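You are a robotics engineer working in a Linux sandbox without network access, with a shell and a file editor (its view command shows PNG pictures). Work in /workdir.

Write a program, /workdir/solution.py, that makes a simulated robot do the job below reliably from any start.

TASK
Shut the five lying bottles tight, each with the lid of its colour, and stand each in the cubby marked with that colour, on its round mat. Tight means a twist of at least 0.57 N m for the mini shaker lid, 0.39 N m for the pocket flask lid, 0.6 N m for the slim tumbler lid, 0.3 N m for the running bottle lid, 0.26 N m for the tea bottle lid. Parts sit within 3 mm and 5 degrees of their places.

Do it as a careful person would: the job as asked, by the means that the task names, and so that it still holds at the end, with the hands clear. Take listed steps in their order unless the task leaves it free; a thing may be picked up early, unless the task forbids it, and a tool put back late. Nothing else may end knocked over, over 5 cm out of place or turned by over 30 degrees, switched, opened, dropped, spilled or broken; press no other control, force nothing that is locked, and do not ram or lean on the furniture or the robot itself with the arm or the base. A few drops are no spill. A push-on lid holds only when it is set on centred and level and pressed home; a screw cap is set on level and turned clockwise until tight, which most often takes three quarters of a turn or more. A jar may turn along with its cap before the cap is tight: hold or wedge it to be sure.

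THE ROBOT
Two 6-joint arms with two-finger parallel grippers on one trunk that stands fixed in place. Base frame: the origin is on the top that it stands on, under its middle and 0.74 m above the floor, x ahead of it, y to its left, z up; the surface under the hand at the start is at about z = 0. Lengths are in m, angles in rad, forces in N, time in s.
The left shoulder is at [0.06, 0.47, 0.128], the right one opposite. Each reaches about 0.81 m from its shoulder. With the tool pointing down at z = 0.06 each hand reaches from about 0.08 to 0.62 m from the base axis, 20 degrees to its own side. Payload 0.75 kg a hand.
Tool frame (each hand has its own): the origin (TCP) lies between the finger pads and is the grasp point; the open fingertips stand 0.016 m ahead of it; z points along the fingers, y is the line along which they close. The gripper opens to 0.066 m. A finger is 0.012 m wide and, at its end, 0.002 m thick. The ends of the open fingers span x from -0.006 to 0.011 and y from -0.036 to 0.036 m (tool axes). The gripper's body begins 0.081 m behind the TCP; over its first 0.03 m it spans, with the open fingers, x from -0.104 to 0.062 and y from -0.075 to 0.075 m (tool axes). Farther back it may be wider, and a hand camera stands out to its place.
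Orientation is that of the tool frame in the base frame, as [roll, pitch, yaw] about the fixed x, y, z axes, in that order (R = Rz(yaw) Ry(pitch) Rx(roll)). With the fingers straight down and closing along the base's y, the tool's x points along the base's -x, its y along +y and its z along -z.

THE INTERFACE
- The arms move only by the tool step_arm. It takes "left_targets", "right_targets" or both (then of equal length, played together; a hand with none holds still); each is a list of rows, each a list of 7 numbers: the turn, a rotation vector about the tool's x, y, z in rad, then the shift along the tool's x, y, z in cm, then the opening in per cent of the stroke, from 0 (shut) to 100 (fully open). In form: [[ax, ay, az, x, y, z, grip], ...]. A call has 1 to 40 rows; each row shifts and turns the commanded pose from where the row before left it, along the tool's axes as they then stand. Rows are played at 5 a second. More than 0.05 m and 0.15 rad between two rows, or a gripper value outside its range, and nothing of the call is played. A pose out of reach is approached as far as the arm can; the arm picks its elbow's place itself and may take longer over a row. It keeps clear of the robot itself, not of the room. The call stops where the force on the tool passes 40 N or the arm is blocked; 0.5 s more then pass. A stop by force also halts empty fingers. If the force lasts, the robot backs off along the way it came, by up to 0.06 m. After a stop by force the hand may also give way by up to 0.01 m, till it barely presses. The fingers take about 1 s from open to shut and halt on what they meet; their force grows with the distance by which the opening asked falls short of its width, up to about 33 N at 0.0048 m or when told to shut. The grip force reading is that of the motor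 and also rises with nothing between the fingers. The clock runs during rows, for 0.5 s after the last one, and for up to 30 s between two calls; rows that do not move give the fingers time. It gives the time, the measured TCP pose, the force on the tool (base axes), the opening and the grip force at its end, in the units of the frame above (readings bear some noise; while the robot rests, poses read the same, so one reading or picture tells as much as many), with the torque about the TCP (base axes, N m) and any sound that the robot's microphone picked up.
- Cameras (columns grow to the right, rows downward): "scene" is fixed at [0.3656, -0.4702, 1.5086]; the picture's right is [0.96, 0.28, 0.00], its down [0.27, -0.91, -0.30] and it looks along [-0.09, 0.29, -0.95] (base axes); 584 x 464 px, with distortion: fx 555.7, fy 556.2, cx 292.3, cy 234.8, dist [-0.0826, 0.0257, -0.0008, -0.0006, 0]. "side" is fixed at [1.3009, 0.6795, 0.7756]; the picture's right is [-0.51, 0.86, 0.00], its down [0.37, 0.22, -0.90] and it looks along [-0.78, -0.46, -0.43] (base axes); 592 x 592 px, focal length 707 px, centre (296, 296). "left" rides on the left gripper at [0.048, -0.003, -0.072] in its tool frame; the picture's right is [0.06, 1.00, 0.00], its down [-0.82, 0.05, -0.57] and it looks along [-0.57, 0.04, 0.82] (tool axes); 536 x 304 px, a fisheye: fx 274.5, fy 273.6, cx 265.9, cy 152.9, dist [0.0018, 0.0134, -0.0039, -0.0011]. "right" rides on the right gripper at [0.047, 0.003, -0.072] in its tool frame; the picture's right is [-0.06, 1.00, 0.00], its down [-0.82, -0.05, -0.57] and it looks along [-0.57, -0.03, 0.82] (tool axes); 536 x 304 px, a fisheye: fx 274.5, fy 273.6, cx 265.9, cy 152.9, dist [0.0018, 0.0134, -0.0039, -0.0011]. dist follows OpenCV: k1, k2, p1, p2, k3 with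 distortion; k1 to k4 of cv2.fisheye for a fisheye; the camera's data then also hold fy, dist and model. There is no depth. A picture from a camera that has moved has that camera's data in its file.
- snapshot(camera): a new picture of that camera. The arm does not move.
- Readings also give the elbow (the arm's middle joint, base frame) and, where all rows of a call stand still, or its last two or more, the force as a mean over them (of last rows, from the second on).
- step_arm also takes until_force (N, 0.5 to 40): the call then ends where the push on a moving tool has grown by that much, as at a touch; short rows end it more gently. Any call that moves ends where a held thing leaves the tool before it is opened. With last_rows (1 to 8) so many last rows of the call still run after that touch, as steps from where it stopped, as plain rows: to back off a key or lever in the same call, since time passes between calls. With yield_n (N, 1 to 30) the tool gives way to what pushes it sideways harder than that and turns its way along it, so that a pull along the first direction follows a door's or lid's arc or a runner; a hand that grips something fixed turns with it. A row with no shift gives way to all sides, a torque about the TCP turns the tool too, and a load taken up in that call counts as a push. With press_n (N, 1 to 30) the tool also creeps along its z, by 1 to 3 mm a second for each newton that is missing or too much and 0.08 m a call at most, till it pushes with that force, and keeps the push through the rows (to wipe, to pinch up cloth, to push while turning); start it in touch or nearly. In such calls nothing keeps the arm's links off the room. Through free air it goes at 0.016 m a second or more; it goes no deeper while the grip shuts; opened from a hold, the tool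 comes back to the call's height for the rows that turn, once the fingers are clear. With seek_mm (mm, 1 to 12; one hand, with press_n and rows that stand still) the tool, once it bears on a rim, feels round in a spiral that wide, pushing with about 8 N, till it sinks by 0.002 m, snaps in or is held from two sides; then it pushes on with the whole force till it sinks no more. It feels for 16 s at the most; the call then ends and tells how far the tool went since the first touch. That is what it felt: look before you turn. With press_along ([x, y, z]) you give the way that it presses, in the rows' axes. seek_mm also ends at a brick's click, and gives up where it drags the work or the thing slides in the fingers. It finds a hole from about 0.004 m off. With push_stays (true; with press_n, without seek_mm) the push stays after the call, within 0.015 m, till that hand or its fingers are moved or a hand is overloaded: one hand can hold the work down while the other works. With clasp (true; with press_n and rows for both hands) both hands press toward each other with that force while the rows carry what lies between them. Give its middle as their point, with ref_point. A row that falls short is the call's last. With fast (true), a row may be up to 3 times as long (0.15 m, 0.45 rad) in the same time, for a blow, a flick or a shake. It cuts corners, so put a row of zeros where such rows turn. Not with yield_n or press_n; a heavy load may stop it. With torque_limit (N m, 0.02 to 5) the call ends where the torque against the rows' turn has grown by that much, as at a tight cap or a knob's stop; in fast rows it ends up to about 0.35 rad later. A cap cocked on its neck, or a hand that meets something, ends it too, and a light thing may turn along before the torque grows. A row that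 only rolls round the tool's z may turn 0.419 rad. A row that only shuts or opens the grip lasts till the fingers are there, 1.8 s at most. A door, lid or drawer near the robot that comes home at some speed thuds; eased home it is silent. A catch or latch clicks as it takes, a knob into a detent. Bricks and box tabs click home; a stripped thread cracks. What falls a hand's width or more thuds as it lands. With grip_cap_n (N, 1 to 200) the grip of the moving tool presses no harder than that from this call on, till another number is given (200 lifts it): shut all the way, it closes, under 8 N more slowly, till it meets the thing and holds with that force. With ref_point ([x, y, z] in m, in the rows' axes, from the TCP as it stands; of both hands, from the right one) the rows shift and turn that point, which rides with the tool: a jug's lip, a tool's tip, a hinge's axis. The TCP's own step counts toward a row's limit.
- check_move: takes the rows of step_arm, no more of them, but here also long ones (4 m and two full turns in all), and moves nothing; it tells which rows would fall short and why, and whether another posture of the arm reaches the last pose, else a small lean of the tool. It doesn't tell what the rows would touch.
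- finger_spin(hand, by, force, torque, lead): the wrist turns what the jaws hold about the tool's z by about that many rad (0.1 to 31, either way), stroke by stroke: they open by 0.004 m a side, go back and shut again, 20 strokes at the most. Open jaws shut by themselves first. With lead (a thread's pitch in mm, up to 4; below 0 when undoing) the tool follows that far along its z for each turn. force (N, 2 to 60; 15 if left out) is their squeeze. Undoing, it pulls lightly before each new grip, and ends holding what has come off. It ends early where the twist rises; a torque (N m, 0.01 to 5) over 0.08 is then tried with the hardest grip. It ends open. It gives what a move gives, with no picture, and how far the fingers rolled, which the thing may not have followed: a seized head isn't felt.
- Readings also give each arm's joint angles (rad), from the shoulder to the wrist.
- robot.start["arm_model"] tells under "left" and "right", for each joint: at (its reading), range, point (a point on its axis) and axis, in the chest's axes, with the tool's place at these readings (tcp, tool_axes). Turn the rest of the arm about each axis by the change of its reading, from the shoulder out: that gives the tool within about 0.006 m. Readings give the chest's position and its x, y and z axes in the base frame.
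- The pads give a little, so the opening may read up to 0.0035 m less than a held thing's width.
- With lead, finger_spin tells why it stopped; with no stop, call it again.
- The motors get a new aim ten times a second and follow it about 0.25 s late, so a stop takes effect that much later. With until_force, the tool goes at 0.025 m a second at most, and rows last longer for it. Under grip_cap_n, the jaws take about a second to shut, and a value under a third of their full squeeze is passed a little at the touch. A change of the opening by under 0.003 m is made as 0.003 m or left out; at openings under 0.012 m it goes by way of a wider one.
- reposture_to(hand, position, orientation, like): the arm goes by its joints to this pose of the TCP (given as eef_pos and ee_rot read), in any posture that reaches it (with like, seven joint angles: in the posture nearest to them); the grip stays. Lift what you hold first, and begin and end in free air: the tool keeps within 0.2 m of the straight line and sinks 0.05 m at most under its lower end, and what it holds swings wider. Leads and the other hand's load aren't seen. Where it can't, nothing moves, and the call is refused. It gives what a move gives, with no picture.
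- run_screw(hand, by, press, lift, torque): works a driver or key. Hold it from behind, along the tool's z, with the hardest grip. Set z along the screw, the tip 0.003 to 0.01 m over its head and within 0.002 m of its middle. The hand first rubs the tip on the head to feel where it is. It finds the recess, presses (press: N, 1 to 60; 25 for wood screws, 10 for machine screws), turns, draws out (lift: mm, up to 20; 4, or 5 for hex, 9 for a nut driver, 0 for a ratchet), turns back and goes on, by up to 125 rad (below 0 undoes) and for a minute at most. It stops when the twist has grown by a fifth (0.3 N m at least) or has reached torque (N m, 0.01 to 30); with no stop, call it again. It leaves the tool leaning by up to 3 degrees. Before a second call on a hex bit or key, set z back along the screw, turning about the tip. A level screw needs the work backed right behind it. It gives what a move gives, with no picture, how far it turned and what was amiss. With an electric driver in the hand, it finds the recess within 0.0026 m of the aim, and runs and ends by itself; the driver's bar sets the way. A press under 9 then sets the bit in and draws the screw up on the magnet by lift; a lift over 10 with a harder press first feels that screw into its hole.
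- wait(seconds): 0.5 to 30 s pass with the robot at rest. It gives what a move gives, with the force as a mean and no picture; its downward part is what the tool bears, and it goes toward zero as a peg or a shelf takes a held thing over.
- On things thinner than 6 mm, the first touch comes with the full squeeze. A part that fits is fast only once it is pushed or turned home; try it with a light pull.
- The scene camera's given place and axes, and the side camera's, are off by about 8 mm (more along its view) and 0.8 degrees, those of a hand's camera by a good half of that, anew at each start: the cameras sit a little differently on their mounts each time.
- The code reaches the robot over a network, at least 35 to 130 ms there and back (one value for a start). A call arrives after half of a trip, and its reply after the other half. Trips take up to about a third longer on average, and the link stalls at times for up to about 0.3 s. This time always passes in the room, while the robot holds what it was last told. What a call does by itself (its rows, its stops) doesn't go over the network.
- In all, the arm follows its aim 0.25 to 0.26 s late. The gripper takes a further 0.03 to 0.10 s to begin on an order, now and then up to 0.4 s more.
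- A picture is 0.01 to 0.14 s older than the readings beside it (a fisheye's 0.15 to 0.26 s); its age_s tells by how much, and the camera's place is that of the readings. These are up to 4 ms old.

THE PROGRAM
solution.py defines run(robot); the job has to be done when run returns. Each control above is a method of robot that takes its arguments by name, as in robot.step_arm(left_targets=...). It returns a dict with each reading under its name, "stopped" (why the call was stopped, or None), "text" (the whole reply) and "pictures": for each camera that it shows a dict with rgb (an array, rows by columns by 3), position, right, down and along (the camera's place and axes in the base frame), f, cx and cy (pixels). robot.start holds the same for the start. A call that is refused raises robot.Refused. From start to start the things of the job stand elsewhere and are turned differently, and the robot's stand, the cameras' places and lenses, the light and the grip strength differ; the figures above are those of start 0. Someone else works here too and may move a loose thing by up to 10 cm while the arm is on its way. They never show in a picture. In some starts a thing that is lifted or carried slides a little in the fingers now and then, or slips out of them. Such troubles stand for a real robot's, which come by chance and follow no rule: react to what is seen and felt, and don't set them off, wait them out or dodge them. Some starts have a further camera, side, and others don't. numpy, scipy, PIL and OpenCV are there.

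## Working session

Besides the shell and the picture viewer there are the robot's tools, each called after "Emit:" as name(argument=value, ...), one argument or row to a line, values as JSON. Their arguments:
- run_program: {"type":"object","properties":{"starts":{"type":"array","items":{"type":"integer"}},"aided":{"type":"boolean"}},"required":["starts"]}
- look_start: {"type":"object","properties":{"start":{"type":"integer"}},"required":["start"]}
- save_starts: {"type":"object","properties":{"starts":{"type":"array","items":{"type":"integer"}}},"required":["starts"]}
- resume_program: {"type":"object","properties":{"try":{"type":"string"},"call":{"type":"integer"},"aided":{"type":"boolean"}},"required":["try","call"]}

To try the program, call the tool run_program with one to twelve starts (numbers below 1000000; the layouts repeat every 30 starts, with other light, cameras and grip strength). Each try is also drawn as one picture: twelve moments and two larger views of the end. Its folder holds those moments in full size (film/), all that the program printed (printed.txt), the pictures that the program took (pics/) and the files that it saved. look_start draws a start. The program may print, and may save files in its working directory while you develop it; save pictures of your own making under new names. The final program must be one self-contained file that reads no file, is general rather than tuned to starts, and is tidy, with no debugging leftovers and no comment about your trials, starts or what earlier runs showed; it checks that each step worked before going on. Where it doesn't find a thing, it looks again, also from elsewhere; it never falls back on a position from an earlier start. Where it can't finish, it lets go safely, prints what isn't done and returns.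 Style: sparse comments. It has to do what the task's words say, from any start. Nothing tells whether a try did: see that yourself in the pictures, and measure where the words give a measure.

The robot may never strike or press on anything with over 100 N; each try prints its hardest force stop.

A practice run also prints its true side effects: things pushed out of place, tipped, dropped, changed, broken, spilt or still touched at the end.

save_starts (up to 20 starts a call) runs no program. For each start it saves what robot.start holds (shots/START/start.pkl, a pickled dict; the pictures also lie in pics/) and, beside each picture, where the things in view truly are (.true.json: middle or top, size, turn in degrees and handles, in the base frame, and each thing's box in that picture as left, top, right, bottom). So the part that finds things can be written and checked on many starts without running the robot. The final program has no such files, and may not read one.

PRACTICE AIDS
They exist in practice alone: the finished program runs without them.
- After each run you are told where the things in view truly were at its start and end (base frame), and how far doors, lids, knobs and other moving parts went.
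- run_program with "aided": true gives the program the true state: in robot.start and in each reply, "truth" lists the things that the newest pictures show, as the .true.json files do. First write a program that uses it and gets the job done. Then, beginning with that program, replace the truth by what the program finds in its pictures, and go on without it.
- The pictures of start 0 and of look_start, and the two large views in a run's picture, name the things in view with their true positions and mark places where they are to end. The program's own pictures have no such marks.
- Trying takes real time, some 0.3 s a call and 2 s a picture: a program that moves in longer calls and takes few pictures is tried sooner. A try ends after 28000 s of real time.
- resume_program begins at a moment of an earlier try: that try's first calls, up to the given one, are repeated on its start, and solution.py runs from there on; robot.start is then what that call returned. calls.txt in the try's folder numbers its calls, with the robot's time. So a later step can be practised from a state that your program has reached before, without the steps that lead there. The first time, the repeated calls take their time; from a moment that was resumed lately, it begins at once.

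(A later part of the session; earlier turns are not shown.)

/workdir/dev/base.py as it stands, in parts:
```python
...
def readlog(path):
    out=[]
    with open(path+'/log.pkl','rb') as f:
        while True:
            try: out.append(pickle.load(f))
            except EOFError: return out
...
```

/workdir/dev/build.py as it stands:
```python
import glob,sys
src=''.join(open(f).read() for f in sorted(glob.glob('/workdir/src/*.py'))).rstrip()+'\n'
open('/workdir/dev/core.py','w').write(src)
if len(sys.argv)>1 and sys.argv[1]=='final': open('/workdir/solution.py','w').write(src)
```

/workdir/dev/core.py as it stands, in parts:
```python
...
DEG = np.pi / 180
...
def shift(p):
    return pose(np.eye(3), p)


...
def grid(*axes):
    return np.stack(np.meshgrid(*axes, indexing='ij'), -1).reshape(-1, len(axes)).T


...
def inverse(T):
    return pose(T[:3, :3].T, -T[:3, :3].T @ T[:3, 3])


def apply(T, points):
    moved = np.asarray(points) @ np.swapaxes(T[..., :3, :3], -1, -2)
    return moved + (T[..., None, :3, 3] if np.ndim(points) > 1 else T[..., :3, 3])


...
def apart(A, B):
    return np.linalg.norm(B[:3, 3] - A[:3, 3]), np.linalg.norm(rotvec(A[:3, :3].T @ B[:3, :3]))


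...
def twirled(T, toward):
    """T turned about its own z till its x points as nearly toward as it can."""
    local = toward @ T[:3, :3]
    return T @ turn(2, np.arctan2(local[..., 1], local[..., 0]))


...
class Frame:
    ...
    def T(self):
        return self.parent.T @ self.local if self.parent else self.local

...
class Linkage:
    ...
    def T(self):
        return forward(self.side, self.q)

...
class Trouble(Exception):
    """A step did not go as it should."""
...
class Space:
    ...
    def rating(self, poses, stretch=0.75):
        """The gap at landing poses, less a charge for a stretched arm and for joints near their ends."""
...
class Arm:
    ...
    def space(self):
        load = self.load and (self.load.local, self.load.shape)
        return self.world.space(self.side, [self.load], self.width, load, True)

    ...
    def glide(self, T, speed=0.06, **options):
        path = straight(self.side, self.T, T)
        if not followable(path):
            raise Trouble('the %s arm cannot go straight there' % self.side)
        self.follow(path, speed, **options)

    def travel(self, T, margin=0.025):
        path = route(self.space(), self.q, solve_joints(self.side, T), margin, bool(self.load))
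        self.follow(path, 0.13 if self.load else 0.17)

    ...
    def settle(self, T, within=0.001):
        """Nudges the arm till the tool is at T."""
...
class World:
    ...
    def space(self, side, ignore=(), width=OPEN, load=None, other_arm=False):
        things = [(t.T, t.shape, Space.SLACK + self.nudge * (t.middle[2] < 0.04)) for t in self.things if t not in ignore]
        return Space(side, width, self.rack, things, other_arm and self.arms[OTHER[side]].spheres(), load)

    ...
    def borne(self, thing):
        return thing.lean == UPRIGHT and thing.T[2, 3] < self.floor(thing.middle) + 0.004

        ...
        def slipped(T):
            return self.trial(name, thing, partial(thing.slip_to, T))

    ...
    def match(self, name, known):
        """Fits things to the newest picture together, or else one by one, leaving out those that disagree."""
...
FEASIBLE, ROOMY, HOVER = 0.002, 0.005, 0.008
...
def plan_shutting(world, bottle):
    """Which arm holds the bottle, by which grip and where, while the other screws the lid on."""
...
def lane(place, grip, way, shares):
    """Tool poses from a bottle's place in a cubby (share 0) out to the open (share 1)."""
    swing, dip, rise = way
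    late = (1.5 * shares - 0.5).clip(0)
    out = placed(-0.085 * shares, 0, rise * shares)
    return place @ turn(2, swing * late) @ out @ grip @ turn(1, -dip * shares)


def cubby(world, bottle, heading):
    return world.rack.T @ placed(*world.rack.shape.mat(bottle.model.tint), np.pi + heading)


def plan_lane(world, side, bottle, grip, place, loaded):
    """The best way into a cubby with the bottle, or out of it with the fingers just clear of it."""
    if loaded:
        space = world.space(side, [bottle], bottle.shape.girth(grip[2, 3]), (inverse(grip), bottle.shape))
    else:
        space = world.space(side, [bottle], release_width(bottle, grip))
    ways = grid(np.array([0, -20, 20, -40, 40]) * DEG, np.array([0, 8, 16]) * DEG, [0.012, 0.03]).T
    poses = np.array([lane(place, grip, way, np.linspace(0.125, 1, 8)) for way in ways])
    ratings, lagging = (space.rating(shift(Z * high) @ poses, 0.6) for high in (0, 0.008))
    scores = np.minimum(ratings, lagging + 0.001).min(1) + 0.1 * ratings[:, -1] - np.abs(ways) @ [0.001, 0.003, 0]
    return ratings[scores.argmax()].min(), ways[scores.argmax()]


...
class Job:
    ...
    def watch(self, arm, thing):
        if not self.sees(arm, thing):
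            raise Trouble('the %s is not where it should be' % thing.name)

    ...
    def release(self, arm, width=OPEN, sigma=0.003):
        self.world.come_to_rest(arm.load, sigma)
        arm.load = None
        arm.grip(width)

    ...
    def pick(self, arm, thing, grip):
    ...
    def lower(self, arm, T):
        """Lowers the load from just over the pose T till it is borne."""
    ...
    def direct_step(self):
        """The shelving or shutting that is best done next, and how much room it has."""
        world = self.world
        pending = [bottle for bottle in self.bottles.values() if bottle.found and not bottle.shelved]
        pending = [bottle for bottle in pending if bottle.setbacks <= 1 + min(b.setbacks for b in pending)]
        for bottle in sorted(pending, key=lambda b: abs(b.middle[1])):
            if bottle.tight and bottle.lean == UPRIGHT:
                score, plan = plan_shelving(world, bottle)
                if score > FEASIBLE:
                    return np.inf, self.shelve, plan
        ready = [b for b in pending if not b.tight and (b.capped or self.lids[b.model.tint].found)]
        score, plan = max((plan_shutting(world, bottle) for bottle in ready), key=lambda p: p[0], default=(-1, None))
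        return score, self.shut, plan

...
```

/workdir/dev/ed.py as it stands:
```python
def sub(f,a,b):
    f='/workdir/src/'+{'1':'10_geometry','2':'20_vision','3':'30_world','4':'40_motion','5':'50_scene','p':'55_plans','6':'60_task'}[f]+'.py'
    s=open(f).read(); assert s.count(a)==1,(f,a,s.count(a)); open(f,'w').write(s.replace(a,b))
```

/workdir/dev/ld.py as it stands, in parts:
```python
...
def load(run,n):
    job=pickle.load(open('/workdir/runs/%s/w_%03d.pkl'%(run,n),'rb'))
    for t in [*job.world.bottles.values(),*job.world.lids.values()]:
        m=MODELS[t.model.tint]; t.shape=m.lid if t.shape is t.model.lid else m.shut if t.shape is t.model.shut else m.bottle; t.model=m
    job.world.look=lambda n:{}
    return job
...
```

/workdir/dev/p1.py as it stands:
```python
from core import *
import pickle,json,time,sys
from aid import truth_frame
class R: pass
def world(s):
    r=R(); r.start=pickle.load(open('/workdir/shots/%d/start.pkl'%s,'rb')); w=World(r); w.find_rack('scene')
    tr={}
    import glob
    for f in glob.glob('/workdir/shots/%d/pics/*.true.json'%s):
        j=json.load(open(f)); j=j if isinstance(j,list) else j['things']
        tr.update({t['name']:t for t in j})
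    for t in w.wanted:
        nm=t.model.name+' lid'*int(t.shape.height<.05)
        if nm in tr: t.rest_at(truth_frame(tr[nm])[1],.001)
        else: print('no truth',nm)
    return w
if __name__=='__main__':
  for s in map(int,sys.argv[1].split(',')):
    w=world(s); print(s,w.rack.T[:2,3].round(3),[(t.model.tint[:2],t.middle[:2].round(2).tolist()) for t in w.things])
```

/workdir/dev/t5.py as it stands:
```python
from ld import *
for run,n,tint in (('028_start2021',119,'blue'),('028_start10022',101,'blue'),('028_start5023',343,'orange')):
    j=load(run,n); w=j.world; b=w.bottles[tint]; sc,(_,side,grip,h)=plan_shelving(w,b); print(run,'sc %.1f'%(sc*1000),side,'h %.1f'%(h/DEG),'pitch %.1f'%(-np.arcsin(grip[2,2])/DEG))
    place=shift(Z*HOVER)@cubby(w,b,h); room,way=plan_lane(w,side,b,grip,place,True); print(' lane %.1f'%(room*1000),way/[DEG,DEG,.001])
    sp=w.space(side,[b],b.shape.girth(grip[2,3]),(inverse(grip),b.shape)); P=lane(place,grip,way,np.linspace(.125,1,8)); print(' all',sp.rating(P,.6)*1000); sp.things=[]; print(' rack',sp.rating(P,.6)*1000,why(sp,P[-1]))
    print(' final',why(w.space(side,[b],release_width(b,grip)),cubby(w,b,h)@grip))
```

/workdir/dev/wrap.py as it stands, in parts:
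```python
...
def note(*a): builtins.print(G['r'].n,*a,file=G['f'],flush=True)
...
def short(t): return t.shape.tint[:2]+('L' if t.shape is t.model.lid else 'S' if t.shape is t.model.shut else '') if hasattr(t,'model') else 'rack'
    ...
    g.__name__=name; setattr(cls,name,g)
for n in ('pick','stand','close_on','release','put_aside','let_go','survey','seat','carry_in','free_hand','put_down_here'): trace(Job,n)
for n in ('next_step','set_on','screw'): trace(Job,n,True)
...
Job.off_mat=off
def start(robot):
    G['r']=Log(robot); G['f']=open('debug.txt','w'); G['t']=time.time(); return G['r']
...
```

View /workdir/pics/m.png

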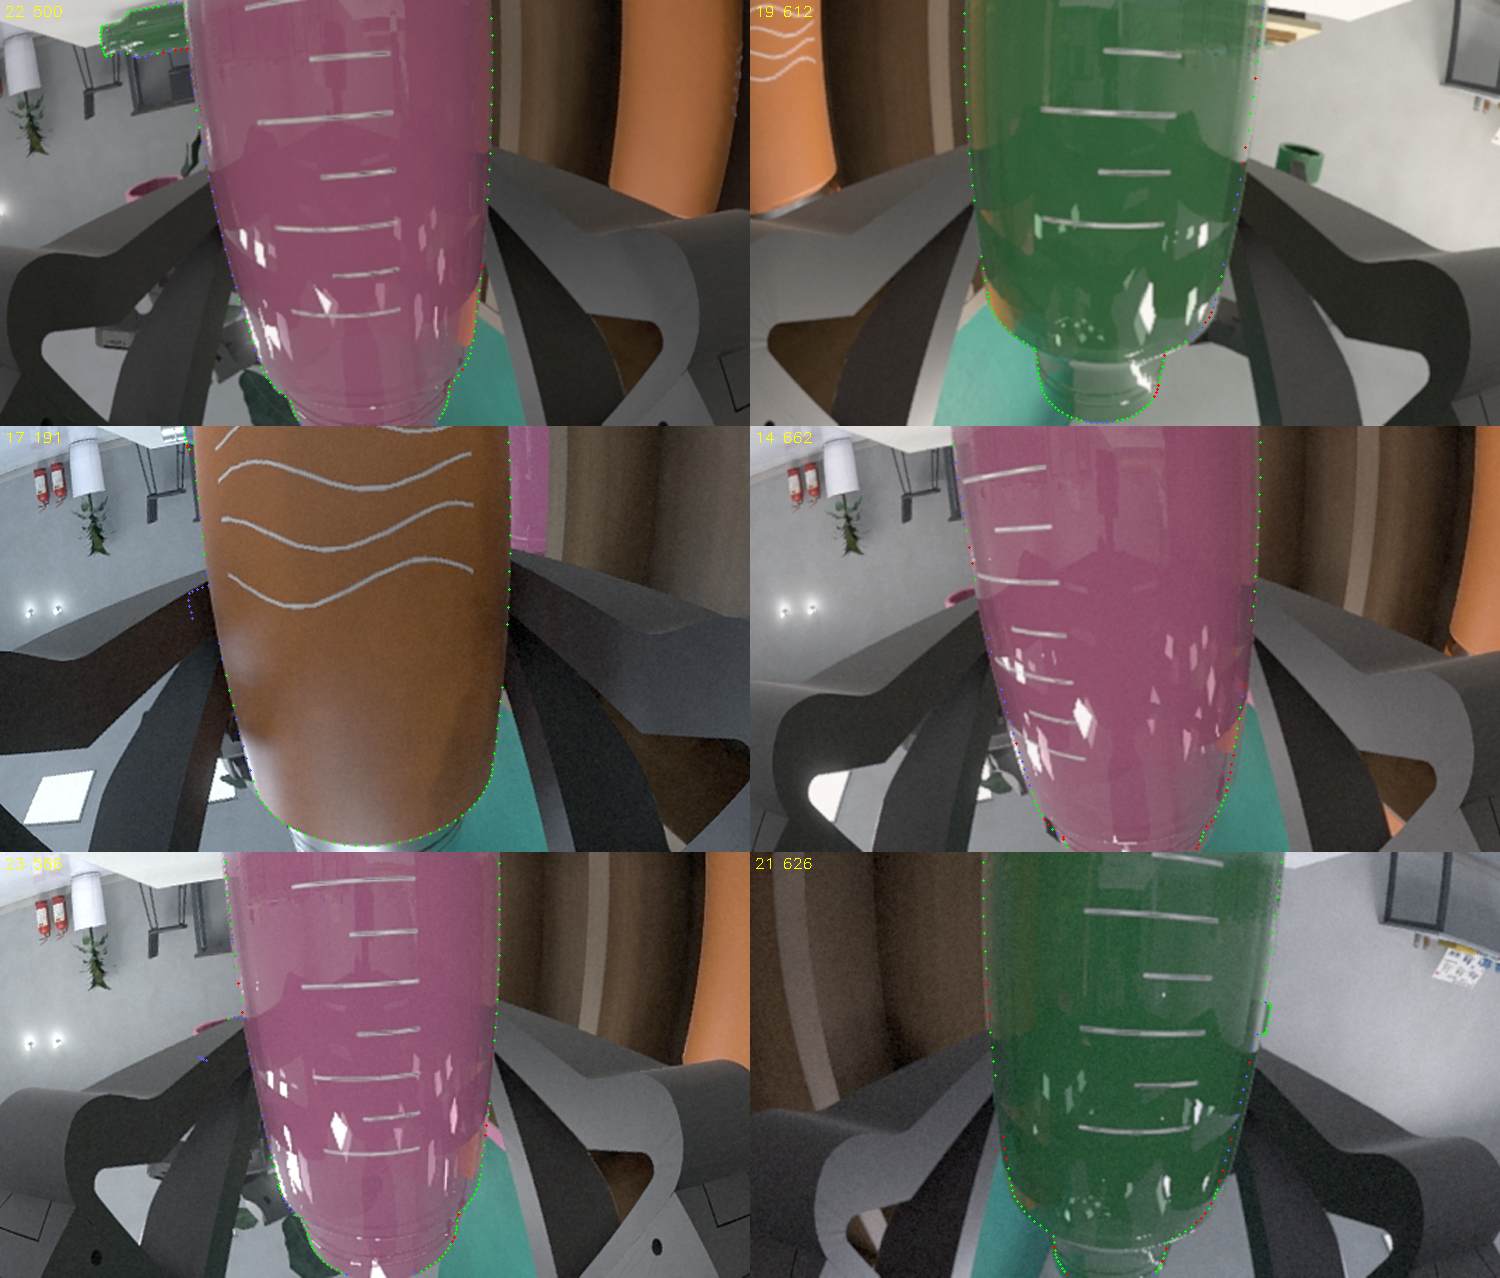

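```bash
cd /workdir/dev; python3 - <<'E'
from ed import sub
sub('5','''    def slips(self):
''','''    def slipped(self, grip, allowed=0.005):
        distance, angle = apart(inverse(self.local), grip)
        return distance > allowed or angle > 17 * allowed

    def slips(self):
''')
sub('5','''        """Allows for a slide between the fingers, or for a push along the table."""''','''        """Allows for a shift between the fingers, or for a push along the table."""''')
sub('4','''        for _ in range(5):
            distance, angle = apart(self.T, T)
            if distance < within and angle < 8 * within:
                return
            self.glide(T)
            if np.linalg.norm((self.T - T)[:2, 3]) > 0.011:
                raise Trouble('the %s hand is held back' % self.side)
''','''        for _ in range(5):
            distance, angle = apart(self.T, T)
            if distance < within and angle < 8 * within:
                return
            self.glide(T)
            if np.linalg.norm((self.T - T)[:2, 3]) > np.clip(0.7 * distance, 0.0045, 0.011):
                raise Trouble('the %s hand is held back' % self.side)
''')
sub('6','''        arm.settle(twirled(thing.T, toward) @ grip)
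''','''        T = twirled(thing.T, toward) @ grip
        if apart(arm.T, T)[0] > 0.035:
            raise Trouble('the %s is not between the fingers' % thing.name)
        arm.settle(T)
''')
sub('6','''    def pick(self, arm, thing, grip):
        for _ in range(4):
''','''    def pick(self, arm, thing, grip):
        """Takes a thing and lifts it; if it slips as it rises, it is put back and taken again."""
        for retry in range(4):
''')
sub('6','''                arm.glide(shift(Z * 0.025) @ arm.T)
                return self.watch(arm, thing)
''','''                start = arm.T
                arm.glide(shift(Z * 0.025) @ start)
                self.watch(arm, thing)
                if not thing.slipped(grip, 0.005 * (1 + retry)):
                    return
                self.lower(arm, start)
                self.release(arm)
                arm.glide(arm.T @ shift(-Z * 0.045))
''')
sub('6','''        """Lowers the load from just over the pose T till it is borne."""
        thing, start = arm.load, T @ inverse(arm.load.local)
        for depth in np.arange(0.002, 0.015, 0.003):
            arm.glide(shift(-Z * depth) @ start, 0.03)
            if arm.T[2, 3] > start[2, 3] - depth + 0.0015:
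                return
        raise Trouble('the %s meets nothing to stand on' % thing.name)
''','''        """Lowers the hand toward the pose T, step by step, till its load is borne."""
        now = (arm.T - T)[2, 3]
        for height in [*np.arange(0.005, now - 0.006, 0.004)[::-1], *np.arange(-0.002, -0.015, -0.003)]:
            arm.glide(shift(Z * height) @ T, 0.03)
            before, now = now, (arm.T - T)[2, 3]
            if now > height + 0.0015 and (height < 0 or now > before - 0.001):
                return
        raise Trouble('the %s meets nothing to stand on' % arm.load.name)
''')
sub('6','''        arm.glide(shift(Z * 0.006) @ T @ inverse(thing.local))
        self.lower(arm, T)
''','''        arm.settle(shift(Z * 0.025) @ T @ inverse(thing.local), 0.005)
        self.lower(arm, T @ inverse(thing.local))
''')
sub('6','''            self.lower(arm, aimed)
''','''            self.lower(arm, aimed @ inverse(bottle.local))
''')
sub('6','''        bottle = arm.load

        def hover():
            return shift(Z * HOVER) @ cubby(self.world, bottle, heading)

        room, way = plan_lane(self.world, arm.side, bottle, inverse(bottle.local), hover(), True)
        if room < -0.003:
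            raise Trouble('the way to the %s cubby is not free' % bottle.model.tint)
        arm.travel(lane(hover(), inverse(bottle.local), way, np.ones(1))[0], 0.012)
        for start, end in ((1, 0.8), (0.8, 0.4), (0.4, 0)):
            self.watch(arm, bottle)
''','''        bottle, grip = arm.load, inverse(arm.load.local)

        def hover():
            return shift(Z * HOVER) @ cubby(self.world, bottle, heading)

        room, way = plan_lane(self.world, arm.side, bottle, grip, hover(), True)
        if room < -0.004:
            raise Trouble('the way to the %s cubby is not free' % bottle.model.tint)
        arm.travel(lane(hover(), grip, way, np.ones(1))[0], 0.012)
        for start, end in ((1, 0.8), (0.8, 0.4), (0.4, 0)):
            self.watch(arm, bottle)
            if bottle.slipped(grip):
                raise Trouble('the %s has slipped in the fingers' % bottle.name)
''')
E
cat o4.py; cat sim.py
```

```text
from sim import *
import core,sys
j,f,p=make(1); w=j.world
for t in w.wanted: t.found=False
def why(space,T):
    q=solve_joints(space.side,T)[None]
    c,r=arm_spheres(space.side,q,space.width); c=c[0]
    d=space.rack[1].distance(apply(space.rack[0],c))-r
    out=[]
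    for nm,m in (('up',COVER_LINK==1),('fore',(COVER_LINK>1)&(COVER_LINK<5)),('hand',(COVER_LINK==5)&(COVER_SLIDE==0)),('fing',COVER_SLIDE!=0)):
        out.append('%s %.1f'%(nm,d[m].min()*1000))
    return ' '.join(out)+' q3 %.2f q5 %.2f'%(q[0,2],q[0,4])
for x0,y0 in ((.2135,0),(.2135,.05),(.1635,0),(.1635,.05)):
  w.rack.put(shift([x0,y0,0]),np.zeros(6))
  for tint in w.rack.shape.order:
    b=w.bottles[tint]; b.shape=b.model.shut
    b.rest_at(cubby(w,b,0),.001); t0=time.time()
    sc,plan=plan_shelving(w,b); b.found=False
    if not plan: print(x0,y0,tint,'none'); continue
    _,side,grip,h=plan; pl=cubby(w,b,h)
    space=w.space(side,[b],core.release_width(b,grip),(inverse(grip),b.shape))
    l0,l1=plan_lane(w,side,b,grip,pl,False),plan_lane(w,side,b,grip,shift(Z*HOVER)@pl,True)
    print(x0,y0,tint[:2],'sc %.1f'%(sc*1000-5),side[0],'pitch %.1f h %.1f z %.0f'%(-np.arcsin(grip[2,2])/DEG,h/DEG,1000*(grip[2,3]-b.model.seat)),'lanes %.1f %.1f'%(l0[0]*1000,l1[0]*1000),(l0[1]/[DEG,DEG,.001]).round(),(l1[1]/[DEG,DEG,.001]).round(),why(space,pl@grip),'%.1fs'%(time.time()-t0))
"""kinematic dry run: perfect arms, no vision"""
import core
from core import *
import pickle,json,time,sys,glob
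from aid import truth_frame
from p1 import world
class Fake:
    class Refused(Exception): pass
    def __init__(s,start): s.start=start; s.r={k:v for k,v in start.items() if k!='pictures'}; s.cmd={h:read_pose(start,h) for h in SIDE}; s.n=0; s.turn=0; s.low=1
    def step_arm(s,**kw):
        h='left' if 'left_targets' in kw else 'right'; rows=kw[h+'_targets']; assert 1<=len(rows)<=40,len(rows); r=dict(s.r); r['stopped']=None; s.n+=1; a=s.job.arms[h]
        for row in rows:
            assert np.linalg.norm(row[3:6])<=5 and (np.linalg.norm(row[:3])<=.15 or abs(row[2])<.419 and not any(row[:2]+row[3:6])),row
            s.cmd[h]=s.cmd[h]@pose(rotation(row[:3]),np.array(row[3:6])/100); r['clock']+=.2
            if 'torque_limit' in kw:
                s.turn+=row[2]
                if s.turn>9: r['stopped']='torque'; s.turn*=kw['torque_limit']<.2; break
        T=s.cmd[h]
        if a.load and a.load.lean==UPRIGHT:
            z=(T@a.load.local)[2,3]; fl=.012*(a.load.T[0,3]<s.job.world.rack.T[0,3]+.05 and abs(a.load.T[1,3])<.35)
            T=s.cmd[h]=shift(Z*max(0,fl-z))@T
        r['clock']+=.5; r[h+'_eef_pos']=T[:3,3]; r[h+'_ee_rot']=Rotation.from_matrix(T[:3,:3]).as_euler('xyz'); r[h+'_joint angles']=np.insert(solve_joints(h,T),2,0)
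        g=rows[-1][6]*.00066; r[h+'_ft_torque']=[0,0,1.2 if len(rows)==3 else .17]
        if g==0:
            t=min(s.job.world.things,key=lambda t:t.shape.distance(apply(inverse(t.T),T[:3,3]))); g=t.shape.girth(min(apply(inverse(t.T),T[:3,3])[2],t.model.seat+t.model.skirt-.003)) if not a.load else r[h+'_width']
        r[h+'_width']=g; s.r=r; return r
core.yielding=lambda side,q:(np.full(6,1e-9),np.zeros(6)); Linkage.PLAY=np.zeros(6)
out=[]
def say(*a):
    if a[0] in('STEP','Setback:'): out.append(' '.join(map(str,a[1:4 if a[0]=='STEP' else 9])).replace('running bottle','G').replace('mini shaker','P').replace('pocket flask','B').replace('slim tumbler','C').replace('tea bottle','O').replace(' left','<').replace(' right','>').replace(' lid','l'))
_next=Job.next_step
def next_step(j):
    step,plan=_next(j); say('STEP',step.__name__,plan[0].name,plan[1]+'!'*bool(j.world.nudge)); return step,plan
Job.next_step=next_step
core.print=say
def make(s):
    w0=world(s); w0.study('scene'); p=w0.rack.T[:2,3]; p=[min((.1635,.2135),key=lambda v:abs(v-p[0])),min((0,.05),key=lambda v:abs(v-p[1]))]
    f=Fake(w0.robot.start); j=Job(f); f.job=j; w=j.world; w.belief.x[:]=0; w.rack.shape=w0.rack.shape; w.rack.put(shift([*p,0]),np.zeros(6))
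    w1=world(s)
    for t,u in zip(w.wanted,w1.wanted): t.rest_at(u.T,.001)
    w.look=lambda n:{}; w.snapshot=w.study=lambda n:{}; w.find=lambda *a:False
    return j,f,p
if __name__=='__main__':
  for s in map(int,sys.argv[1].split(',')):
    t0=time.time(); out.clear(); j,f,p=make(s); Job.PATIENCE=2; core.Job=lambda r:j
    try: core.run(f)
    except Exception as e:
        import traceback; traceback.print_exc()
    print(s,p,'OK' if all(b.shelved for b in j.bottles.values()) else 'FAIL','calls',f.n,'t %.0f cpu %.0f'%(f.r['clock'],time.time()-t0),', '.join(out),flush=True)
```

```bash
cd /workdir/dev; python3 - <<'E'
import glob,re,numpy as np
for f in sorted(glob.glob('../runs/028*/debug.txt')):
    L=open(f).read().split('\n')
    for i,l in enumerate(L):
        m=re.match(r'(\d+)\s+glide (.) \[(.*)\]',l)
        if m:
            d=np.array(m[3].split(),float)
            if np.hypot(*d[:2])>4.3: print(f[17:-10],m[1],d[:3],'| prev:',L[i-1][:38],'| next:',L[i+1][:38])
E
```

```text
10022 470 [ -7.2   2.6 -10.3] | prev: 468 > release left | next: 471 look left d0.5 gr:23/0(4,-1,-1) pi
10022 482 [-4.4 -1.1 -4.4] | prev: 480   glide l [-0.1  0.1 -0.9 -0.3 -0. | next: 483 look left d0.1 gr:16/2(3,-2,-1) pi
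10022 530 [ -4.3   0.1 -14. ] | prev: 528 > screw left piS | next: 531   glide l [-1.4 -0.6 -6.4  0.7  0.
1015 311 [-6.2 -2.9 -7.8] | prev: 309 > screw left orS | next: 312   glide l [-0.7 -0.8 -2.   0.2  0.
1015 430 [-2.6 -3.7 -5.2] | prev: 428 > close_on right blL | next: 431 look right d0.0 blL*:142/0(2,-1,-1
1017 179 [-6.8  0.2 -1.9] | prev: 177 > screw left orS | next: 180   glide l [-1.2 -0.2 -0.5  0.2  0.
1017 393 [-3.8 -2.1 -6.9] | prev: 391 > release right | next: 394 look right d0.3 rack:9/0 pi:73/1(1
1017 529 [-4.2  1.9 -9.9] | prev: 527 > release left | next: 530 look left d0.4 piL:82/1(2,-1,0) 
1019 697 [-1.1 -4.6 10.8] | prev: 696   glide r [-1.7 -1.2  4.8 -0.2 -0. | next: 697 > release right
2021 137 [4.8 2.9 1.5] | prev: 136 look right d0.4 rack:38/1 blS*:158 | next: 138   glide r [ 4.7  3.   1.6  0.9 -0.
2021 138 [4.7 3.  1.6] | prev: 137   glide r [ 4.8  2.9  1.5  0.9 -0. | next: 139   glide r [ 4.8  2.9  1.7  0.8 -0.
2021 139 [4.8 2.9 1.7] | prev: 138   glide r [ 4.7  3.   1.6  0.9 -0. | next: 140   event None stopped in row 3 (rig
3015 658 [-0.7 -6.1 -4. ] | prev: 656 > screw right grS | next: 659   glide r [ 3.1 -0.6  0.5 -0.2  0.
4014 321 [-4.9 -0.9 -9.4] | prev: 319 > screw left crS | next: 322   glide l [ 0.2 -1.4 -0.1 -0.1 -0.
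4014 395 [ 1.9 -4.1  2.1] | prev: 394 > close_on left piL | next: 396   glide l [-0.  -1.9  0.2 -0.3 -0.
4014 409 [-4.   2.4 -6.7] | prev: 407 > release left | next: 410 look left d0.2 gr:28/1(-9,-2,-1) p
4014 446 [-3.8 -2.2 -8.8] | prev: 445 look left d0.6 rack:22/1 pi:0/32 p | next: 447   glide l [-4.  -2.1 -0.9  0.4 -0.
4014 447 [-4.  -2.1 -0.9] | prev: 446   glide l [-3.8 -2.2 -8.8  0.6  0. | next: 448   glide l [-4.1 -2.   2.  -0.4 -0.
4014 448 [-4.1 -2.   2. ] | prev: 447   glide l [-4.  -2.1 -0.9  0.4 -0. | next: 448 > release left
4014 450 [ -4.9   7.1 -23.4] | prev: 448 > release left | next: 451 look left d0.5 rack:32/0 piL:96/0(
4014 492 [-4.  -2.2 -3.5] | prev: 490 > release right | next: 493 look right d0.3 grL:78/2(1,1,0) 
4014 672 [ 9.1 -7.3 30. ] | prev: 671 look left d0.4 rack:13/0 piL*:74/0 | next: 673   event None stopped in row 6 (lef
4014 677 [ 5.9 -8.7 16.1] | prev: 676 look left d0.5 rack:13/0 piL*:80/0 | next: 678   glide l [ 6.1 -9.  22.5 -3.3 -2.
4014 678 [ 6.1 -9.  22.5] | prev: 677   glide l [ 5.9 -8.7 16.1 -2.6 -1. | next: 678 > release left
4014 680 [ -7.1  11.2 -32.9] | prev: 678 > release left | next: 681 look left d0.6 rack:13/0 piL:72/0(
5023 385 [ 6.3 -0.1  0.5] | prev: 384 > close_on left orS | next: 386   event None stopped in row 4 (lef
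5023 546 [ 0.7 -4.4  2. ] | prev: 545   glide l [-0.8 -1.  -1.2  0.4 -0. | next: 547 look left d0.3 pi:15/1(1,1,-0) piL
8006 465 [-4.7  0.1 -6.5] | prev: 463 > release left | next: 466 look left d0.6 rack:38/14 pi:29/0(
8006 662 [ 2.  -4.5 -6.7] | prev: 660 > screw right grS | next: 663   glide r [ 2.2 -0.2  1.1  0.1  0.
9028 516 [4.1 2.3 6.3] | prev: 515 look right d0.4 piL:30/0(0,-2,0) g | next: 517 look right d0.3 piL:28/0(0,-2,0) g
9028 719 [-4.9  2.2 -5.9] | prev: 717 > close_on left piL | next: 720 look left d0.0 piL*:93/0(1,-2,-0) 
```

```bash
cd /workdir/dev; python3 - <<'E'
import glob,re,numpy as np
from base import readlog
np.set_printoptions(precision=1,suppress=True)
for s,ns in (('10022',[530]),('1015',[311]),('1017',[179]),('2021',[137,138]),('3015',[658]),('4014',[321,395]),('5023',[385,546]),('8006',[662])):
    last=None
    for n,k,kw,res in readlog('../runs/028_start'+s):
        if 'left_eef_pos' in res and k!='snapshot':
            if n in ns:
                h='left' if 'left_targets' in kw else 'right'; print(s,n,(np.array(res[h+'_eef_pos'])-last[h+'_eef_pos'])*1000)
            last=res
        if n>max(ns): break
E
```

```text
10022 530 [-7.   5.4 -1.8]
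1015 311 [-2.1 -0.1 -5.3]
1017 179 [ 7.8  4.9 -3.3]
2021 137 [-0.2 -1.1  0.1]
2021 138 [-0.1  0.   0.1]
3015 658 [-0.4 -0.6 -2.9]
4014 321 [ 7.3  8.6 -4.6]
4014 395 [ 2.4 -3.4  1.2]
5023 385 [-1.1  0.6  0. ]
5023 546 [  6.  -12.7 -24.6]
8006 662 [ 4.5 -1.  -4. ]
```

```bash
cd /workdir/dev; python3 - <<'E'
from ed import sub
sub('4','''            distance, angle = apart(self.T, T)
            if distance < within and angle < 8 * within:
                return
            self.glide(T)
            if np.linalg.norm((self.T - T)[:2, 3]) > np.clip(0.7 * distance, 0.0045, 0.011):
''','''            start = self.T
            distance, angle = apart(start, T)
            if distance < within and angle < 8 * within:
                return
            self.glide(T)
            stuck = apart(start, self.T)[0] < 0.0018
            if np.linalg.norm((self.T - T)[:2, 3]) > (0.0045 if stuck else 0.011):
''')
sub('4','''        self.side, self.width, self.other = side, width, other
''','''        self.side, self.width, self.other, self.berth = side, width, other, 0.0
''')
sub('4','''shape.distance(apply(T, centres)) + give * fingers for''','''shape.distance(apply(T, centres)) + give * fingers - self.berth for''')
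sub('p','''    ways = grid(np.array([0, -20, 20, -40, 40]) * DEG, np.array([0, 8, 16]) * DEG, [0.012, 0.03]).T
    poses = np.array([lane(place, grip, way, np.linspace(0.125, 1, 8)) for way in ways])
    ratings, lagging = (space.rating(shift(Z * high) @ poses, 0.6) for high in (0, 0.008))
''','''    space.berth, shares = 0.008, np.linspace(0.125, 1, 8)
    ways = grid(np.array([0, -20, 20, -40, 40]) * DEG, np.array([0, 8, 16]) * DEG, [0.012, 0.03]).T
    poses = np.array([lane(place, grip, way, shares) for way in ways])
    spare = 0.01 * (shares - 0.5).clip(0)  # the outer end is reached less exactly
    ratings, lagging = (space.rating(shift(Z * high) @ poses, 0.6) - spare for high in (0, 0.008))
''')
E
cp core.py /tmp/core_prev.py; OMP_NUM_THREADS=1 python3 o4.py > /tmp/o4_old.txt; python3 build.py; OMP_NUM_THREADS=1 python3 o4.py > /tmp/o4_new.txt; paste -d'\n' /tmp/o4_old.txt /tmp/o4_new.txt | cut -c1-150;  OMP_NUM_THREADS=1 python3 t5.py
```

```text
0.2135 0 bl sc 2.1 r pitch 20.0 h -3.0 z 10 lanes 4.8 2.8 [ 0. 16. 12.] [-20.   0.  12.] up 108.2 fore 67.2 hand 14.7 fing 4.3 q3 1.83 q5 2.06 0.2s
0.2135 0 bl sc 2.1 r pitch 20.0 h -3.0 z 10 lanes 4.8 2.8 [ 0. 16. 12.] [-20.   0.  12.] up 108.2 fore 67.2 hand 14.7 fing 4.3 q3 1.83 q5 2.06 0.2s
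0.2135 0 gr sc 5.8 r pitch 17.5 h -3.0 z 8 lanes 7.9 7.4 [-20.   0.  12.] [-20.   0.  12.] up 64.9 fore 49.9 hand 17.6 fing 6.5 q3 1.45 q5 2.06 0.2s
0.2135 0 gr sc 5.8 r pitch 17.5 h -3.0 z 8 lanes 7.9 7.4 [-20.   0.  12.] [-20.   0.  12.] up 64.9 fore 49.9 hand 17.6 fing 6.5 q3 1.45 q5 2.06 0.2s
0.2135 0 or sc -0.7 l pitch 22.5 h 7.5 z 17 lanes -0.3 0.4 [20.  8. 30.] [20.  8. 12.] up 7.2 fore 14.3 hand 11.3 fing -0.4 q3 0.87 q5 1.99 0.8s
0.2135 0 or sc -0.7 l pitch 22.5 h 7.5 z 17 lanes -0.3 0.4 [20.  8. 30.] [20.  8. 12.] up 7.2 fore 14.3 hand 11.3 fing -0.4 q3 0.87 q5 1.99 0.7s
0.2135 0 pi sc 1.7 l pitch 27.5 h 0.0 z 16 lanes 2.0 4.9 [20.  0. 30.] [20.  0. 12.] up 71.2 fore 59.7 hand 4.5 fing 1.7 q3 1.43 q5 1.99 0.2s
0.2135 0 pi sc 1.7 l pitch 27.5 h 0.0 z 16 lanes 2.0 4.9 [20.  0. 30.] [20.  0. 12.] up 71.2 fore 59.7 hand 4.5 fing 1.7 q3 1.43 q5 1.99 0.2s
0.2135 0 cr sc 2.2 l pitch 22.5 h 0.0 z 16 lanes 4.1 6.6 [20.  0. 12.] [20.  0. 12.] up 104.7 fore 62.2 hand 11.0 fing 2.2 q3 1.82 q5 2.02 0.2s
0.2135 0 cr sc 2.2 l pitch 22.5 h 0.0 z 16 lanes 4.1 6.6 [20.  0. 12.] [20.  0. 12.] up 104.7 fore 62.2 hand 11.0 fing 2.2 q3 1.82 q5 2.02 0.2s
0.2135 0.05 bl sc 2.9 r pitch 17.5 h -3.0 z 10 lanes 5.4 4.5 [ 0. 16. 12.] [-20.   0.  12.] up 128.5 fore 62.0 hand 17.6 fing 4.4 q3 1.70 q5 2.07 0.2s
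0.2135 0.05 bl sc 2.9 r pitch 17.5 h -3.0 z 10 lanes 5.4 4.5 [ 0. 16. 12.] [-20.   0.  12.] up 128.5 fore 62.0 hand 17.6 fing 4.4 q3 1.70 q5 2.07 0.2s
0.2135 0.05 gr sc 5.8 r pitch 17.5 h -3.0 z 8 lanes 7.4 7.1 [-20.   0.  12.] [-20.   0.  12.] up 56.0 fore 37.8 hand 17.6 fing 6.5 q3 1.23 q5 2.06 0.2
0.2135 0.05 gr sc 5.8 r pitch 17.5 h -3.0 z 8 lanes 7.4 7.1 [-20.   0.  12.] [-20.   0.  12.] up 56.0 fore 37.8 hand 17.6 fing 6.5 q3 1.23 q5 2.06 0.2
0.2135 0.05 or sc 1.1 l pitch 22.5 h 4.5 z 13 lanes 1.7 2.7 [20. 16. 30.] [20. 16. 12.] up 6.4 fore 35.5 hand 10.9 fing 1.8 q3 1.13 q5 2.00 0.6s
0.2135 0.05 or sc 1.1 l pitch 22.5 h 4.5 z 13 lanes 1.7 2.7 [20. 16. 30.] [20. 16. 12.] up 6.4 fore 35.5 hand 10.9 fing 1.8 q3 1.13 q5 2.00 0.6s
0.2135 0.05 pi sc 1.7 l pitch 25.0 h 0.0 z 16 lanes 2.6 5.4 [20.  0. 30.] [20.  0. 12.] up 48.6 fore 63.0 hand 7.7 fing 1.7 q3 1.60 q5 2.01 0.2s
0.2135 0.05 pi sc 1.7 l pitch 25.0 h 0.0 z 16 lanes 2.6 5.4 [20.  0. 30.] [20.  0. 12.] up 48.6 fore 63.0 hand 7.7 fing 1.7 q3 1.60 q5 2.01 0.2s
0.2135 0.05 cr sc 2.2 l pitch 25.0 h 0.0 z 17 lanes 3.1 5.9 [20.  0. 12.] [20.  0. 12.] up 77.2 fore 67.0 hand 7.5 fing 2.2 q3 1.93 q5 2.01 0.2s
0.2135 0.05 cr sc 2.2 l pitch 25.0 h 0.0 z 17 lanes 3.1 5.9 [20.  0. 12.] [20.  0. 12.] up 77.2 fore 67.0 hand 7.5 fing 2.2 q3 1.93 q5 2.01 0.2s
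0.1635 0 bl sc 5.6 r pitch 15.0 h 0.0 z 9 lanes 9.9 10.6 [-20.   0.  12.] [-20.   0.  12.] up 97.5 fore 73.8 hand 20.8 fing 6.2 q3 1.98 q5 2.04 0.2s
0.1635 0 bl sc 5.6 r pitch 15.0 h 0.0 z 9 lanes 9.9 10.6 [-20.   0.  12.] [-20.   0.  12.] up 97.5 fore 73.8 hand 20.8 fing 6.2 q3 1.98 q5 2.04 0.2s
0.1635 0 gr sc 8.8 r pitch 10.0 h 0.0 z 11 lanes 12.7 11.4 [-20.   0.  12.] [-20.   0.  12.] up 60.2 fore 58.0 hand 26.7 fing 8.8 q3 1.59 q5 2.06 0.2s
0.1635 0 gr sc 8.8 r pitch 10.0 h 0.0 z 11 lanes 12.7 11.4 [-20.   0.  12.] [-20.   0.  12.] up 60.2 fore 58.0 hand 26.7 fing 8.8 q3 1.59 q5 2.06 0.2s
0.1635 0 or sc 3.6 r pitch 20.0 h -1.5 z 13 lanes 4.7 4.3 [-20.  16.  30.] [-20.   8.  12.] up 9.1 fore 25.3 hand 14.4 fing 3.7 q3 0.98 q5 1.98 0.6s
0.1635 0 or sc 3.6 r pitch 20.0 h -1.5 z 13 lanes 4.7 4.3 [-20.  16.  30.] [-20.   8.  12.] up 9.1 fore 25.3 hand 14.4 fing 3.7 q3 0.98 q5 1.98 0.6s
0.1635 0 pi sc 2.4 l pitch 10.0 h 0.0 z 10 lanes 7.4 9.8 [20.  0. 30.] [20.  0. 30.] up 57.1 fore 53.4 hand 27.3 fing 2.4 q3 1.60 q5 2.04 0.2s
0.1635 0 pi sc 2.4 l pitch 10.0 h 0.0 z 10 lanes 7.4 9.8 [20.  0. 30.] [20.  0. 30.] up 57.1 fore 53.4 hand 27.3 fing 2.4 q3 1.60 q5 2.04 0.2s
0.1635 0 cr sc 2.9 l pitch 10.0 h 0.0 z 11 lanes 7.8 10.0 [20.  0. 12.] [20.  8. 12.] up 89.5 fore 65.7 hand 29.8 fing 2.9 q3 2.00 q5 2.04 0.2s
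0.1635 0 cr sc 2.9 l pitch 10.0 h 0.0 z 11 lanes 7.8 10.0 [20.  0. 12.] [20.  8. 12.] up 89.5 fore 65.7 hand 29.8 fing 2.9 q3 2.00 q5 2.04 0.2s
0.1635 0.05 bl sc 5.7 r pitch 12.5 h 0.0 z 9 lanes 10.5 12.5 [-20.   0.  12.] [-20.   0.  12.] up 132.5 fore 70.5 hand 23.8 fing 6.3 q3 1.85 q5 2.05 0
0.1635 0.05 bl sc 5.7 r pitch 12.5 h 0.0 z 9 lanes 10.5 12.5 [-20.   0.  12.] [-20.   0.  12.] up 132.5 fore 70.5 hand 23.8 fing 6.3 q3 1.85 q5 2.05 0
0.1635 0.05 gr sc 8.8 r pitch 10.0 h 0.0 z 11 lanes 12.8 11.8 [-20.   0.  12.] [-20.   0.  12.] up 64.2 fore 47.2 hand 26.7 fing 8.8 q3 1.38 q5 2.06 0
0.1635 0.05 gr sc 8.8 r pitch 10.0 h 0.0 z 11 lanes 12.8 11.8 [-20.   0.  12.] [-20.   0.  12.] up 64.2 fore 47.2 hand 26.7 fing 8.8 q3 1.38 q5 2.06 0
0.1635 0.05 or sc 0.9 l pitch 25.0 h 4.5 z 13 lanes 1.7 1.2 [20.  8. 30.] [20.  0. 12.] up 3.5 fore 58.3 hand 7.8 fing 1.7 q3 1.33 q5 1.87 0.3s
0.1635 0.05 or sc 0.9 l pitch 25.0 h 4.5 z 13 lanes 1.7 1.2 [20.  8. 30.] [20.  0. 12.] up 3.5 fore 58.3 hand 7.8 fing 1.7 q3 1.33 q5 1.87 0.3s
0.1635 0.05 pi sc 2.4 l pitch 10.0 h 0.0 z 10 lanes 7.4 9.7 [20.  0. 12.] [20.  0. 12.] up 25.6 fore 60.4 hand 27.3 fing 2.4 q3 1.77 q5 2.04 0.2s
0.1635 0.05 pi sc 2.4 l pitch 10.0 h 0.0 z 10 lanes 7.4 9.7 [20.  0. 12.] [20.  0. 12.] up 25.6 fore 60.4 hand 27.3 fing 2.4 q3 1.77 q5 2.04 0.2s
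0.1635 0.05 cr sc 2.9 l pitch 10.0 h 0.0 z 11 lanes 7.8 9.8 [20.  0. 12.] [ 0. 16. 12.] up 49.7 fore 68.5 hand 29.8 fing 2.9 q3 2.10 q5 2.05 0.2s
0.1635 0.05 cr sc 2.9 l pitch 10.0 h 0.0 z 11 lanes 7.8 9.8 [20.  0. 12.] [ 0. 16. 12.] up 49.7 fore 68.5 hand 29.8 fing 2.9 q3 2.10 q5 2.05 0.2s
028_start2021 sc -5.3 right h -10.5 pitch 10.0
 lane -10.3 [-40.   0.  30.]
 all [-2.72 -3.53 -2.69  3.04  3.34 -2.54 -6.47 -5.13]
 rack [-2.72 -3.53 -2.69  3.04  3.34 -2.54 -6.47 -5.13] up 178.7 fore 145.6 hand 78.3 fing 1.1 q3 2.10 q5 1.90
 final up 136.8 fore 64.3 hand 25.6 fing -1.1 q3 1.80 q5 2.07
028_start10022 sc -0.1 right h -3.0 pitch 25.0
 lane -13.4 [-40.   0.  30.]
 all [-4.93 -2.71 -0.23  4.21  7.47  3.9  -1.65  0.94]
 rack [-4.93 -2.71 -0.23  4.21  7.47  4.9   1.13  0.94] up 138.6 fore 141.6 hand 74.0 fing 0.9 q3 1.92 q5 1.95
 final up 113.8 fore 73.6 hand 11.5 fing 1.8 q3 1.81 q5 2.04
028_start5023 sc 4.6 right h -6.0 pitch 25.0
 lane -0.4 [-20.  16.  12.]
 all [ 3.27 -0.36  0.67 10.08 11.31 14.21 15.51 19.54]
 rack [ 3.27 -0.36  0.67 10.08 11.31 14.21 15.51 19.54] up 56.3 fore 76.7 hand 59.6 fing 19.9 q3 1.07 q5 1.75
 final up 5.4 fore 14.4 hand 7.7 fing 0.7 q3 0.84 q5 1.99
```

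```bash
cd /workdir/dev; python3 - <<'E'
from ed import sub
sub('p','''def plan_lane(''','''def porch_free(world, bottle):
    """Whether nothing but its own parts lies in front of a bottle's cubby."""
    porch = apply(cubby(world, bottle, 0), [-0.085, 0, 0.04])
    return all(t.shape.distance(apply(inverse(t.T), porch)) > 0.04 for t in world.things if t.model is not bottle.model)


def plan_lane(''')
sub('6','''        score, plan = max((plan_shutting(world, bottle) for bottle in ready), key=lambda p: p[0], default=(-1, None))
''','''        score, plan = max((plan_shutting(world, bottle) for bottle in ready), default=(-1, None),
                          key=lambda p: (p[0] > ROOMY and porch_free(world, p[1][0]), p[0]))
''')
E
python3 build.py; export OMP_NUM_THREADS=1; (python3 sim.py 0,1,2,3,4,5,6,7,8,9,10,11,12,13,14 > /tmp/simA.txt 2>&1 &  python3 sim.py 15,16,17,18,19,20,21,22,23,24,25,26,27,28,29 > /tmp/simB.txt 2>&1; wait); cat /tmp/simA.txt /tmp/simB.txt | sed 's/shelve/sv/g; s/shut/sh/g; s/move/MV/g' | cut -c1-250
```

```text
Still running in the background as job /tmp/bash_jobs.1000/83e292c469da (pid 9753).
```

```bash
cat /tmp/bash_jobs.1000/83e292c469da/stdout
```

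```text
0 [0.2135, 0.05] OK calls 361 t 750 cpu 41 sh P>, sv P<, sh O>, sv O<, sh B<, sv B>, sh C>, sv C<, MV Gl>, sh G<, sv G>
1 [0.2135, 0] OK calls 362 t 743 cpu 48 sh P>, sv P<, sh O>, sv O<, sh B<, sv B>, sh C>, sv C<, MV Gl>, sh G<, sv G>
2 [0.2135, 0] OK calls 375 t 757 cpu 52 sh C>, sv C<, sh O>, sv O<, sh B<, sv B>, MV Pl<, sh P>, sv P<, MV Gl>, sh G<, sv G>
3 [0.2135, 0] OK calls 347 t 710 cpu 37 sh G<, sv G>, sh O>, sv O<, sh B<, sv B>, sh C>, sv C<, sh P>, sv P<
4 [0.2135, 0.05] OK calls 377 t 772 cpu 43 sh O>, sv O<, sh B<, sv B>, sh C>, sv C<, MV Pl<, sh P>, sv P<, MV Gl<, sh G<, sv G>
5 [0.2135, 0] OK calls 361 t 739 cpu 56 sh P>, sv P<, sh O>, sv O<, sh G<, MV G>, sh B<, sv B>, sv G>, sh C>, sv C<
6 [0.1635, 0] OK calls 361 t 751 cpu 55 sh P>, sv P<, sh O>, sv O<, sh B<, sv B>, sh C>, sv C<, MV Gl>, sh G<, sv G>
7 [0.1635, 0] OK calls 364 t 756 cpu 50 sh G<, sv G>, sh O>, sv O>, sh C>, sv C<, sh B<, sv B>, MV Pl<, sh P>, sv P<
8 [0.2135, 0] OK calls 375 t 766 cpu 48 sh O>, sv O<, sh B<, sv B>, sh C>, sv C<, MV Pl<, sh P>, sv P<, MV Gl>, sh G<, sv G>
9 [0.2135, 0.05] OK calls 391 t 806 cpu 52 sh O>, sv O<, MV Gl>, sh C>, sv C<, sh G<, sv G>, MV Bl>, sh B<, sv B>, MV Pl<, sh P>, sv P<
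10 [0.2135, 0] OK calls 345 t 701 cpu 40 sh B<, sv B>, sh G<, sv G>, sh O>, sv O>, sh C>, sv C<, sh P>, sv P<
11 [0.2135, 0.05] OK calls 362 t 750 cpu 46 sh O>, sv O<, sh B<, sv B>, sh P>, sv P<, sh C>, sv C<, MV Gl>, sh G<, sv G>
12 [0.2135, 0] OK calls 360 t 734 cpu 50 sh B<, sv B>, sh P>, sv P<, sh O>, sv O<, sh C>, sv C<, MV Gl>, sh G<, sv G>
13 [0.2135, 0] OK calls 358 t 716 cpu 44 sh G<, sv G>, sh B<, sv B>, sh O>, sv O<, sh C>, sv C<, MV Pl<, sh P>, sv P<
14 [0.1635, 0] OK calls 375 t 767 cpu 54 sh B<, sv B>, sh C>, sv C<, sh O>, sv O<, MV Pl<, sh P>, sv P<, MV Gl>, sh G<, sv G>
15 [0.1635, 0] OK calls 361 t 751 cpu 48 sh O>, sv O>, sh B<, sv B>, sh C>, sv C<, sh P>, sv P<, MV Gl>, sh G<, sv G>
16 [0.2135, 0] OK calls 359 t 722 cpu 44 sh B<, sv B>, sh P>, sv P<, sh O>, sv O<, sh C>, sv C<, MV Gl>, sh G<, sv G>
17 [0.2135, 0.05] OK calls 361 t 736 cpu 43 sh B<, sv B>, sh P>, sv P<, sh O>, sv O<, sh C>, sv C<, MV Gl>, sh G<, sv G>
18 [0.2135, 0] OK calls 374 t 757 cpu 50 sh B<, sv B>, sh C>, sv C<, sh O>, sv O<, MV Gl>, sh G<, sv G>, MV Pl<, sh P>, sv P<
19 [0.2135, 0] OK calls 374 t 762 cpu 48 sh O>, sv O<, sh B<, sv B>, sh C>, sv C<, MV Pl<, sh P>, sv P<, MV Gl>, sh G<, sv G>
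20 [0.1635, 0] OK calls 364 t 759 cpu 46 sh C>, sv C<, sh O>, sv O>, sh B<, sv B>, sh P>, sv P<, MV Gl>, sh G<, sv G>
21 [0.2135, 0.05] OK calls 375 t 762 cpu 45 sh P>, sv P<, sh O>, sv O<, sh C>, sv C<, MV Bl>, sh B<, sv B>, MV Gl<, sh G<, sv G>
22 [0.1635, 0] OK calls 345 t 707 cpu 47 sh G<, sv G>, sh O>, sv O>, sh B<, sv B>, sh C>, sv C<, sh P>, sv P<
23 [0.2135, 0] OK calls 360 t 740 cpu 47 sh C>, sv C<, sh G<, sv G>, sh O>, sv O<, sh B<, sv B>, MV Pl<, sh P>, sv P<
24 [0.2135, 0] OK calls 375 t 766 cpu 48 sh B<, sv B>, sh O>, sv O<, sh C>, sv C<, MV Pl<, sh P>, sv P<, MV Gl>, sh G<, sv G>
25 [0.2135, 0] OK calls 362 t 752 cpu 48 sh P>, sv P<, sh C>, sv C<, sh O>, sv O<, sh B<, sv B>, MV Gl>, sh G<, sv G>
26 [0.2135, 0.05] OK calls 376 t 772 cpu 46 sh O>, sv O<, sh B<, sv B>, sh C>, sv C<, MV Pl<, sh P>, sv P<, MV Gl>, sh G<, sv G>
27 [0.2135, 0.05] OK calls 375 t 766 cpu 47 sh B<, sv B>, sh C>, sv C<, sh O>, sv O<, MV Gl>, sh G<, sv G>, MV Pl<, sh P>, sv P<
28 [0.2135, 0] OK calls 360 t 735 cpu 46 sh O>, sv O<, sh B<, sv B>, sh C>, sv C<, sh G<, sv G>, MV Pl<, sh P>, sv P<
29 [0.2135, 0] OK calls 376 t 774 cpu 53 sh B<, sv B>, sh C>, sv C<, sh O>, sv O<, MV Pl<, sh P>, sv P<, MV Gl>, sh G<, sv G>
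```

```bash
cd /workdir/dev; python3 - <<'E'
s=open('wrap.py').read()
s=s.replace("'free_hand','put_down_here'):","'free_hand','put_down_here','lower'):")
s=s.replace("def start(robot):","""_cs=World.check_slip
def cs(w,name,t):
    r,L=t.rest,t.local; _cs(w,name,t)
    if t.rest is not r: note('  slip',short(t),(np.array(apart(inverse(L),inverse(t.local)))*[1000,1/DEG]).round(1))
World.check_slip=cs
def start(robot):""")
open('wrap.py','w').write(s)
E
cat ../solution.py
```

```text
import sys; sys.path.insert(0,'/workdir/dev')
from wrap import *
def run(robot): full(robot,3)
```

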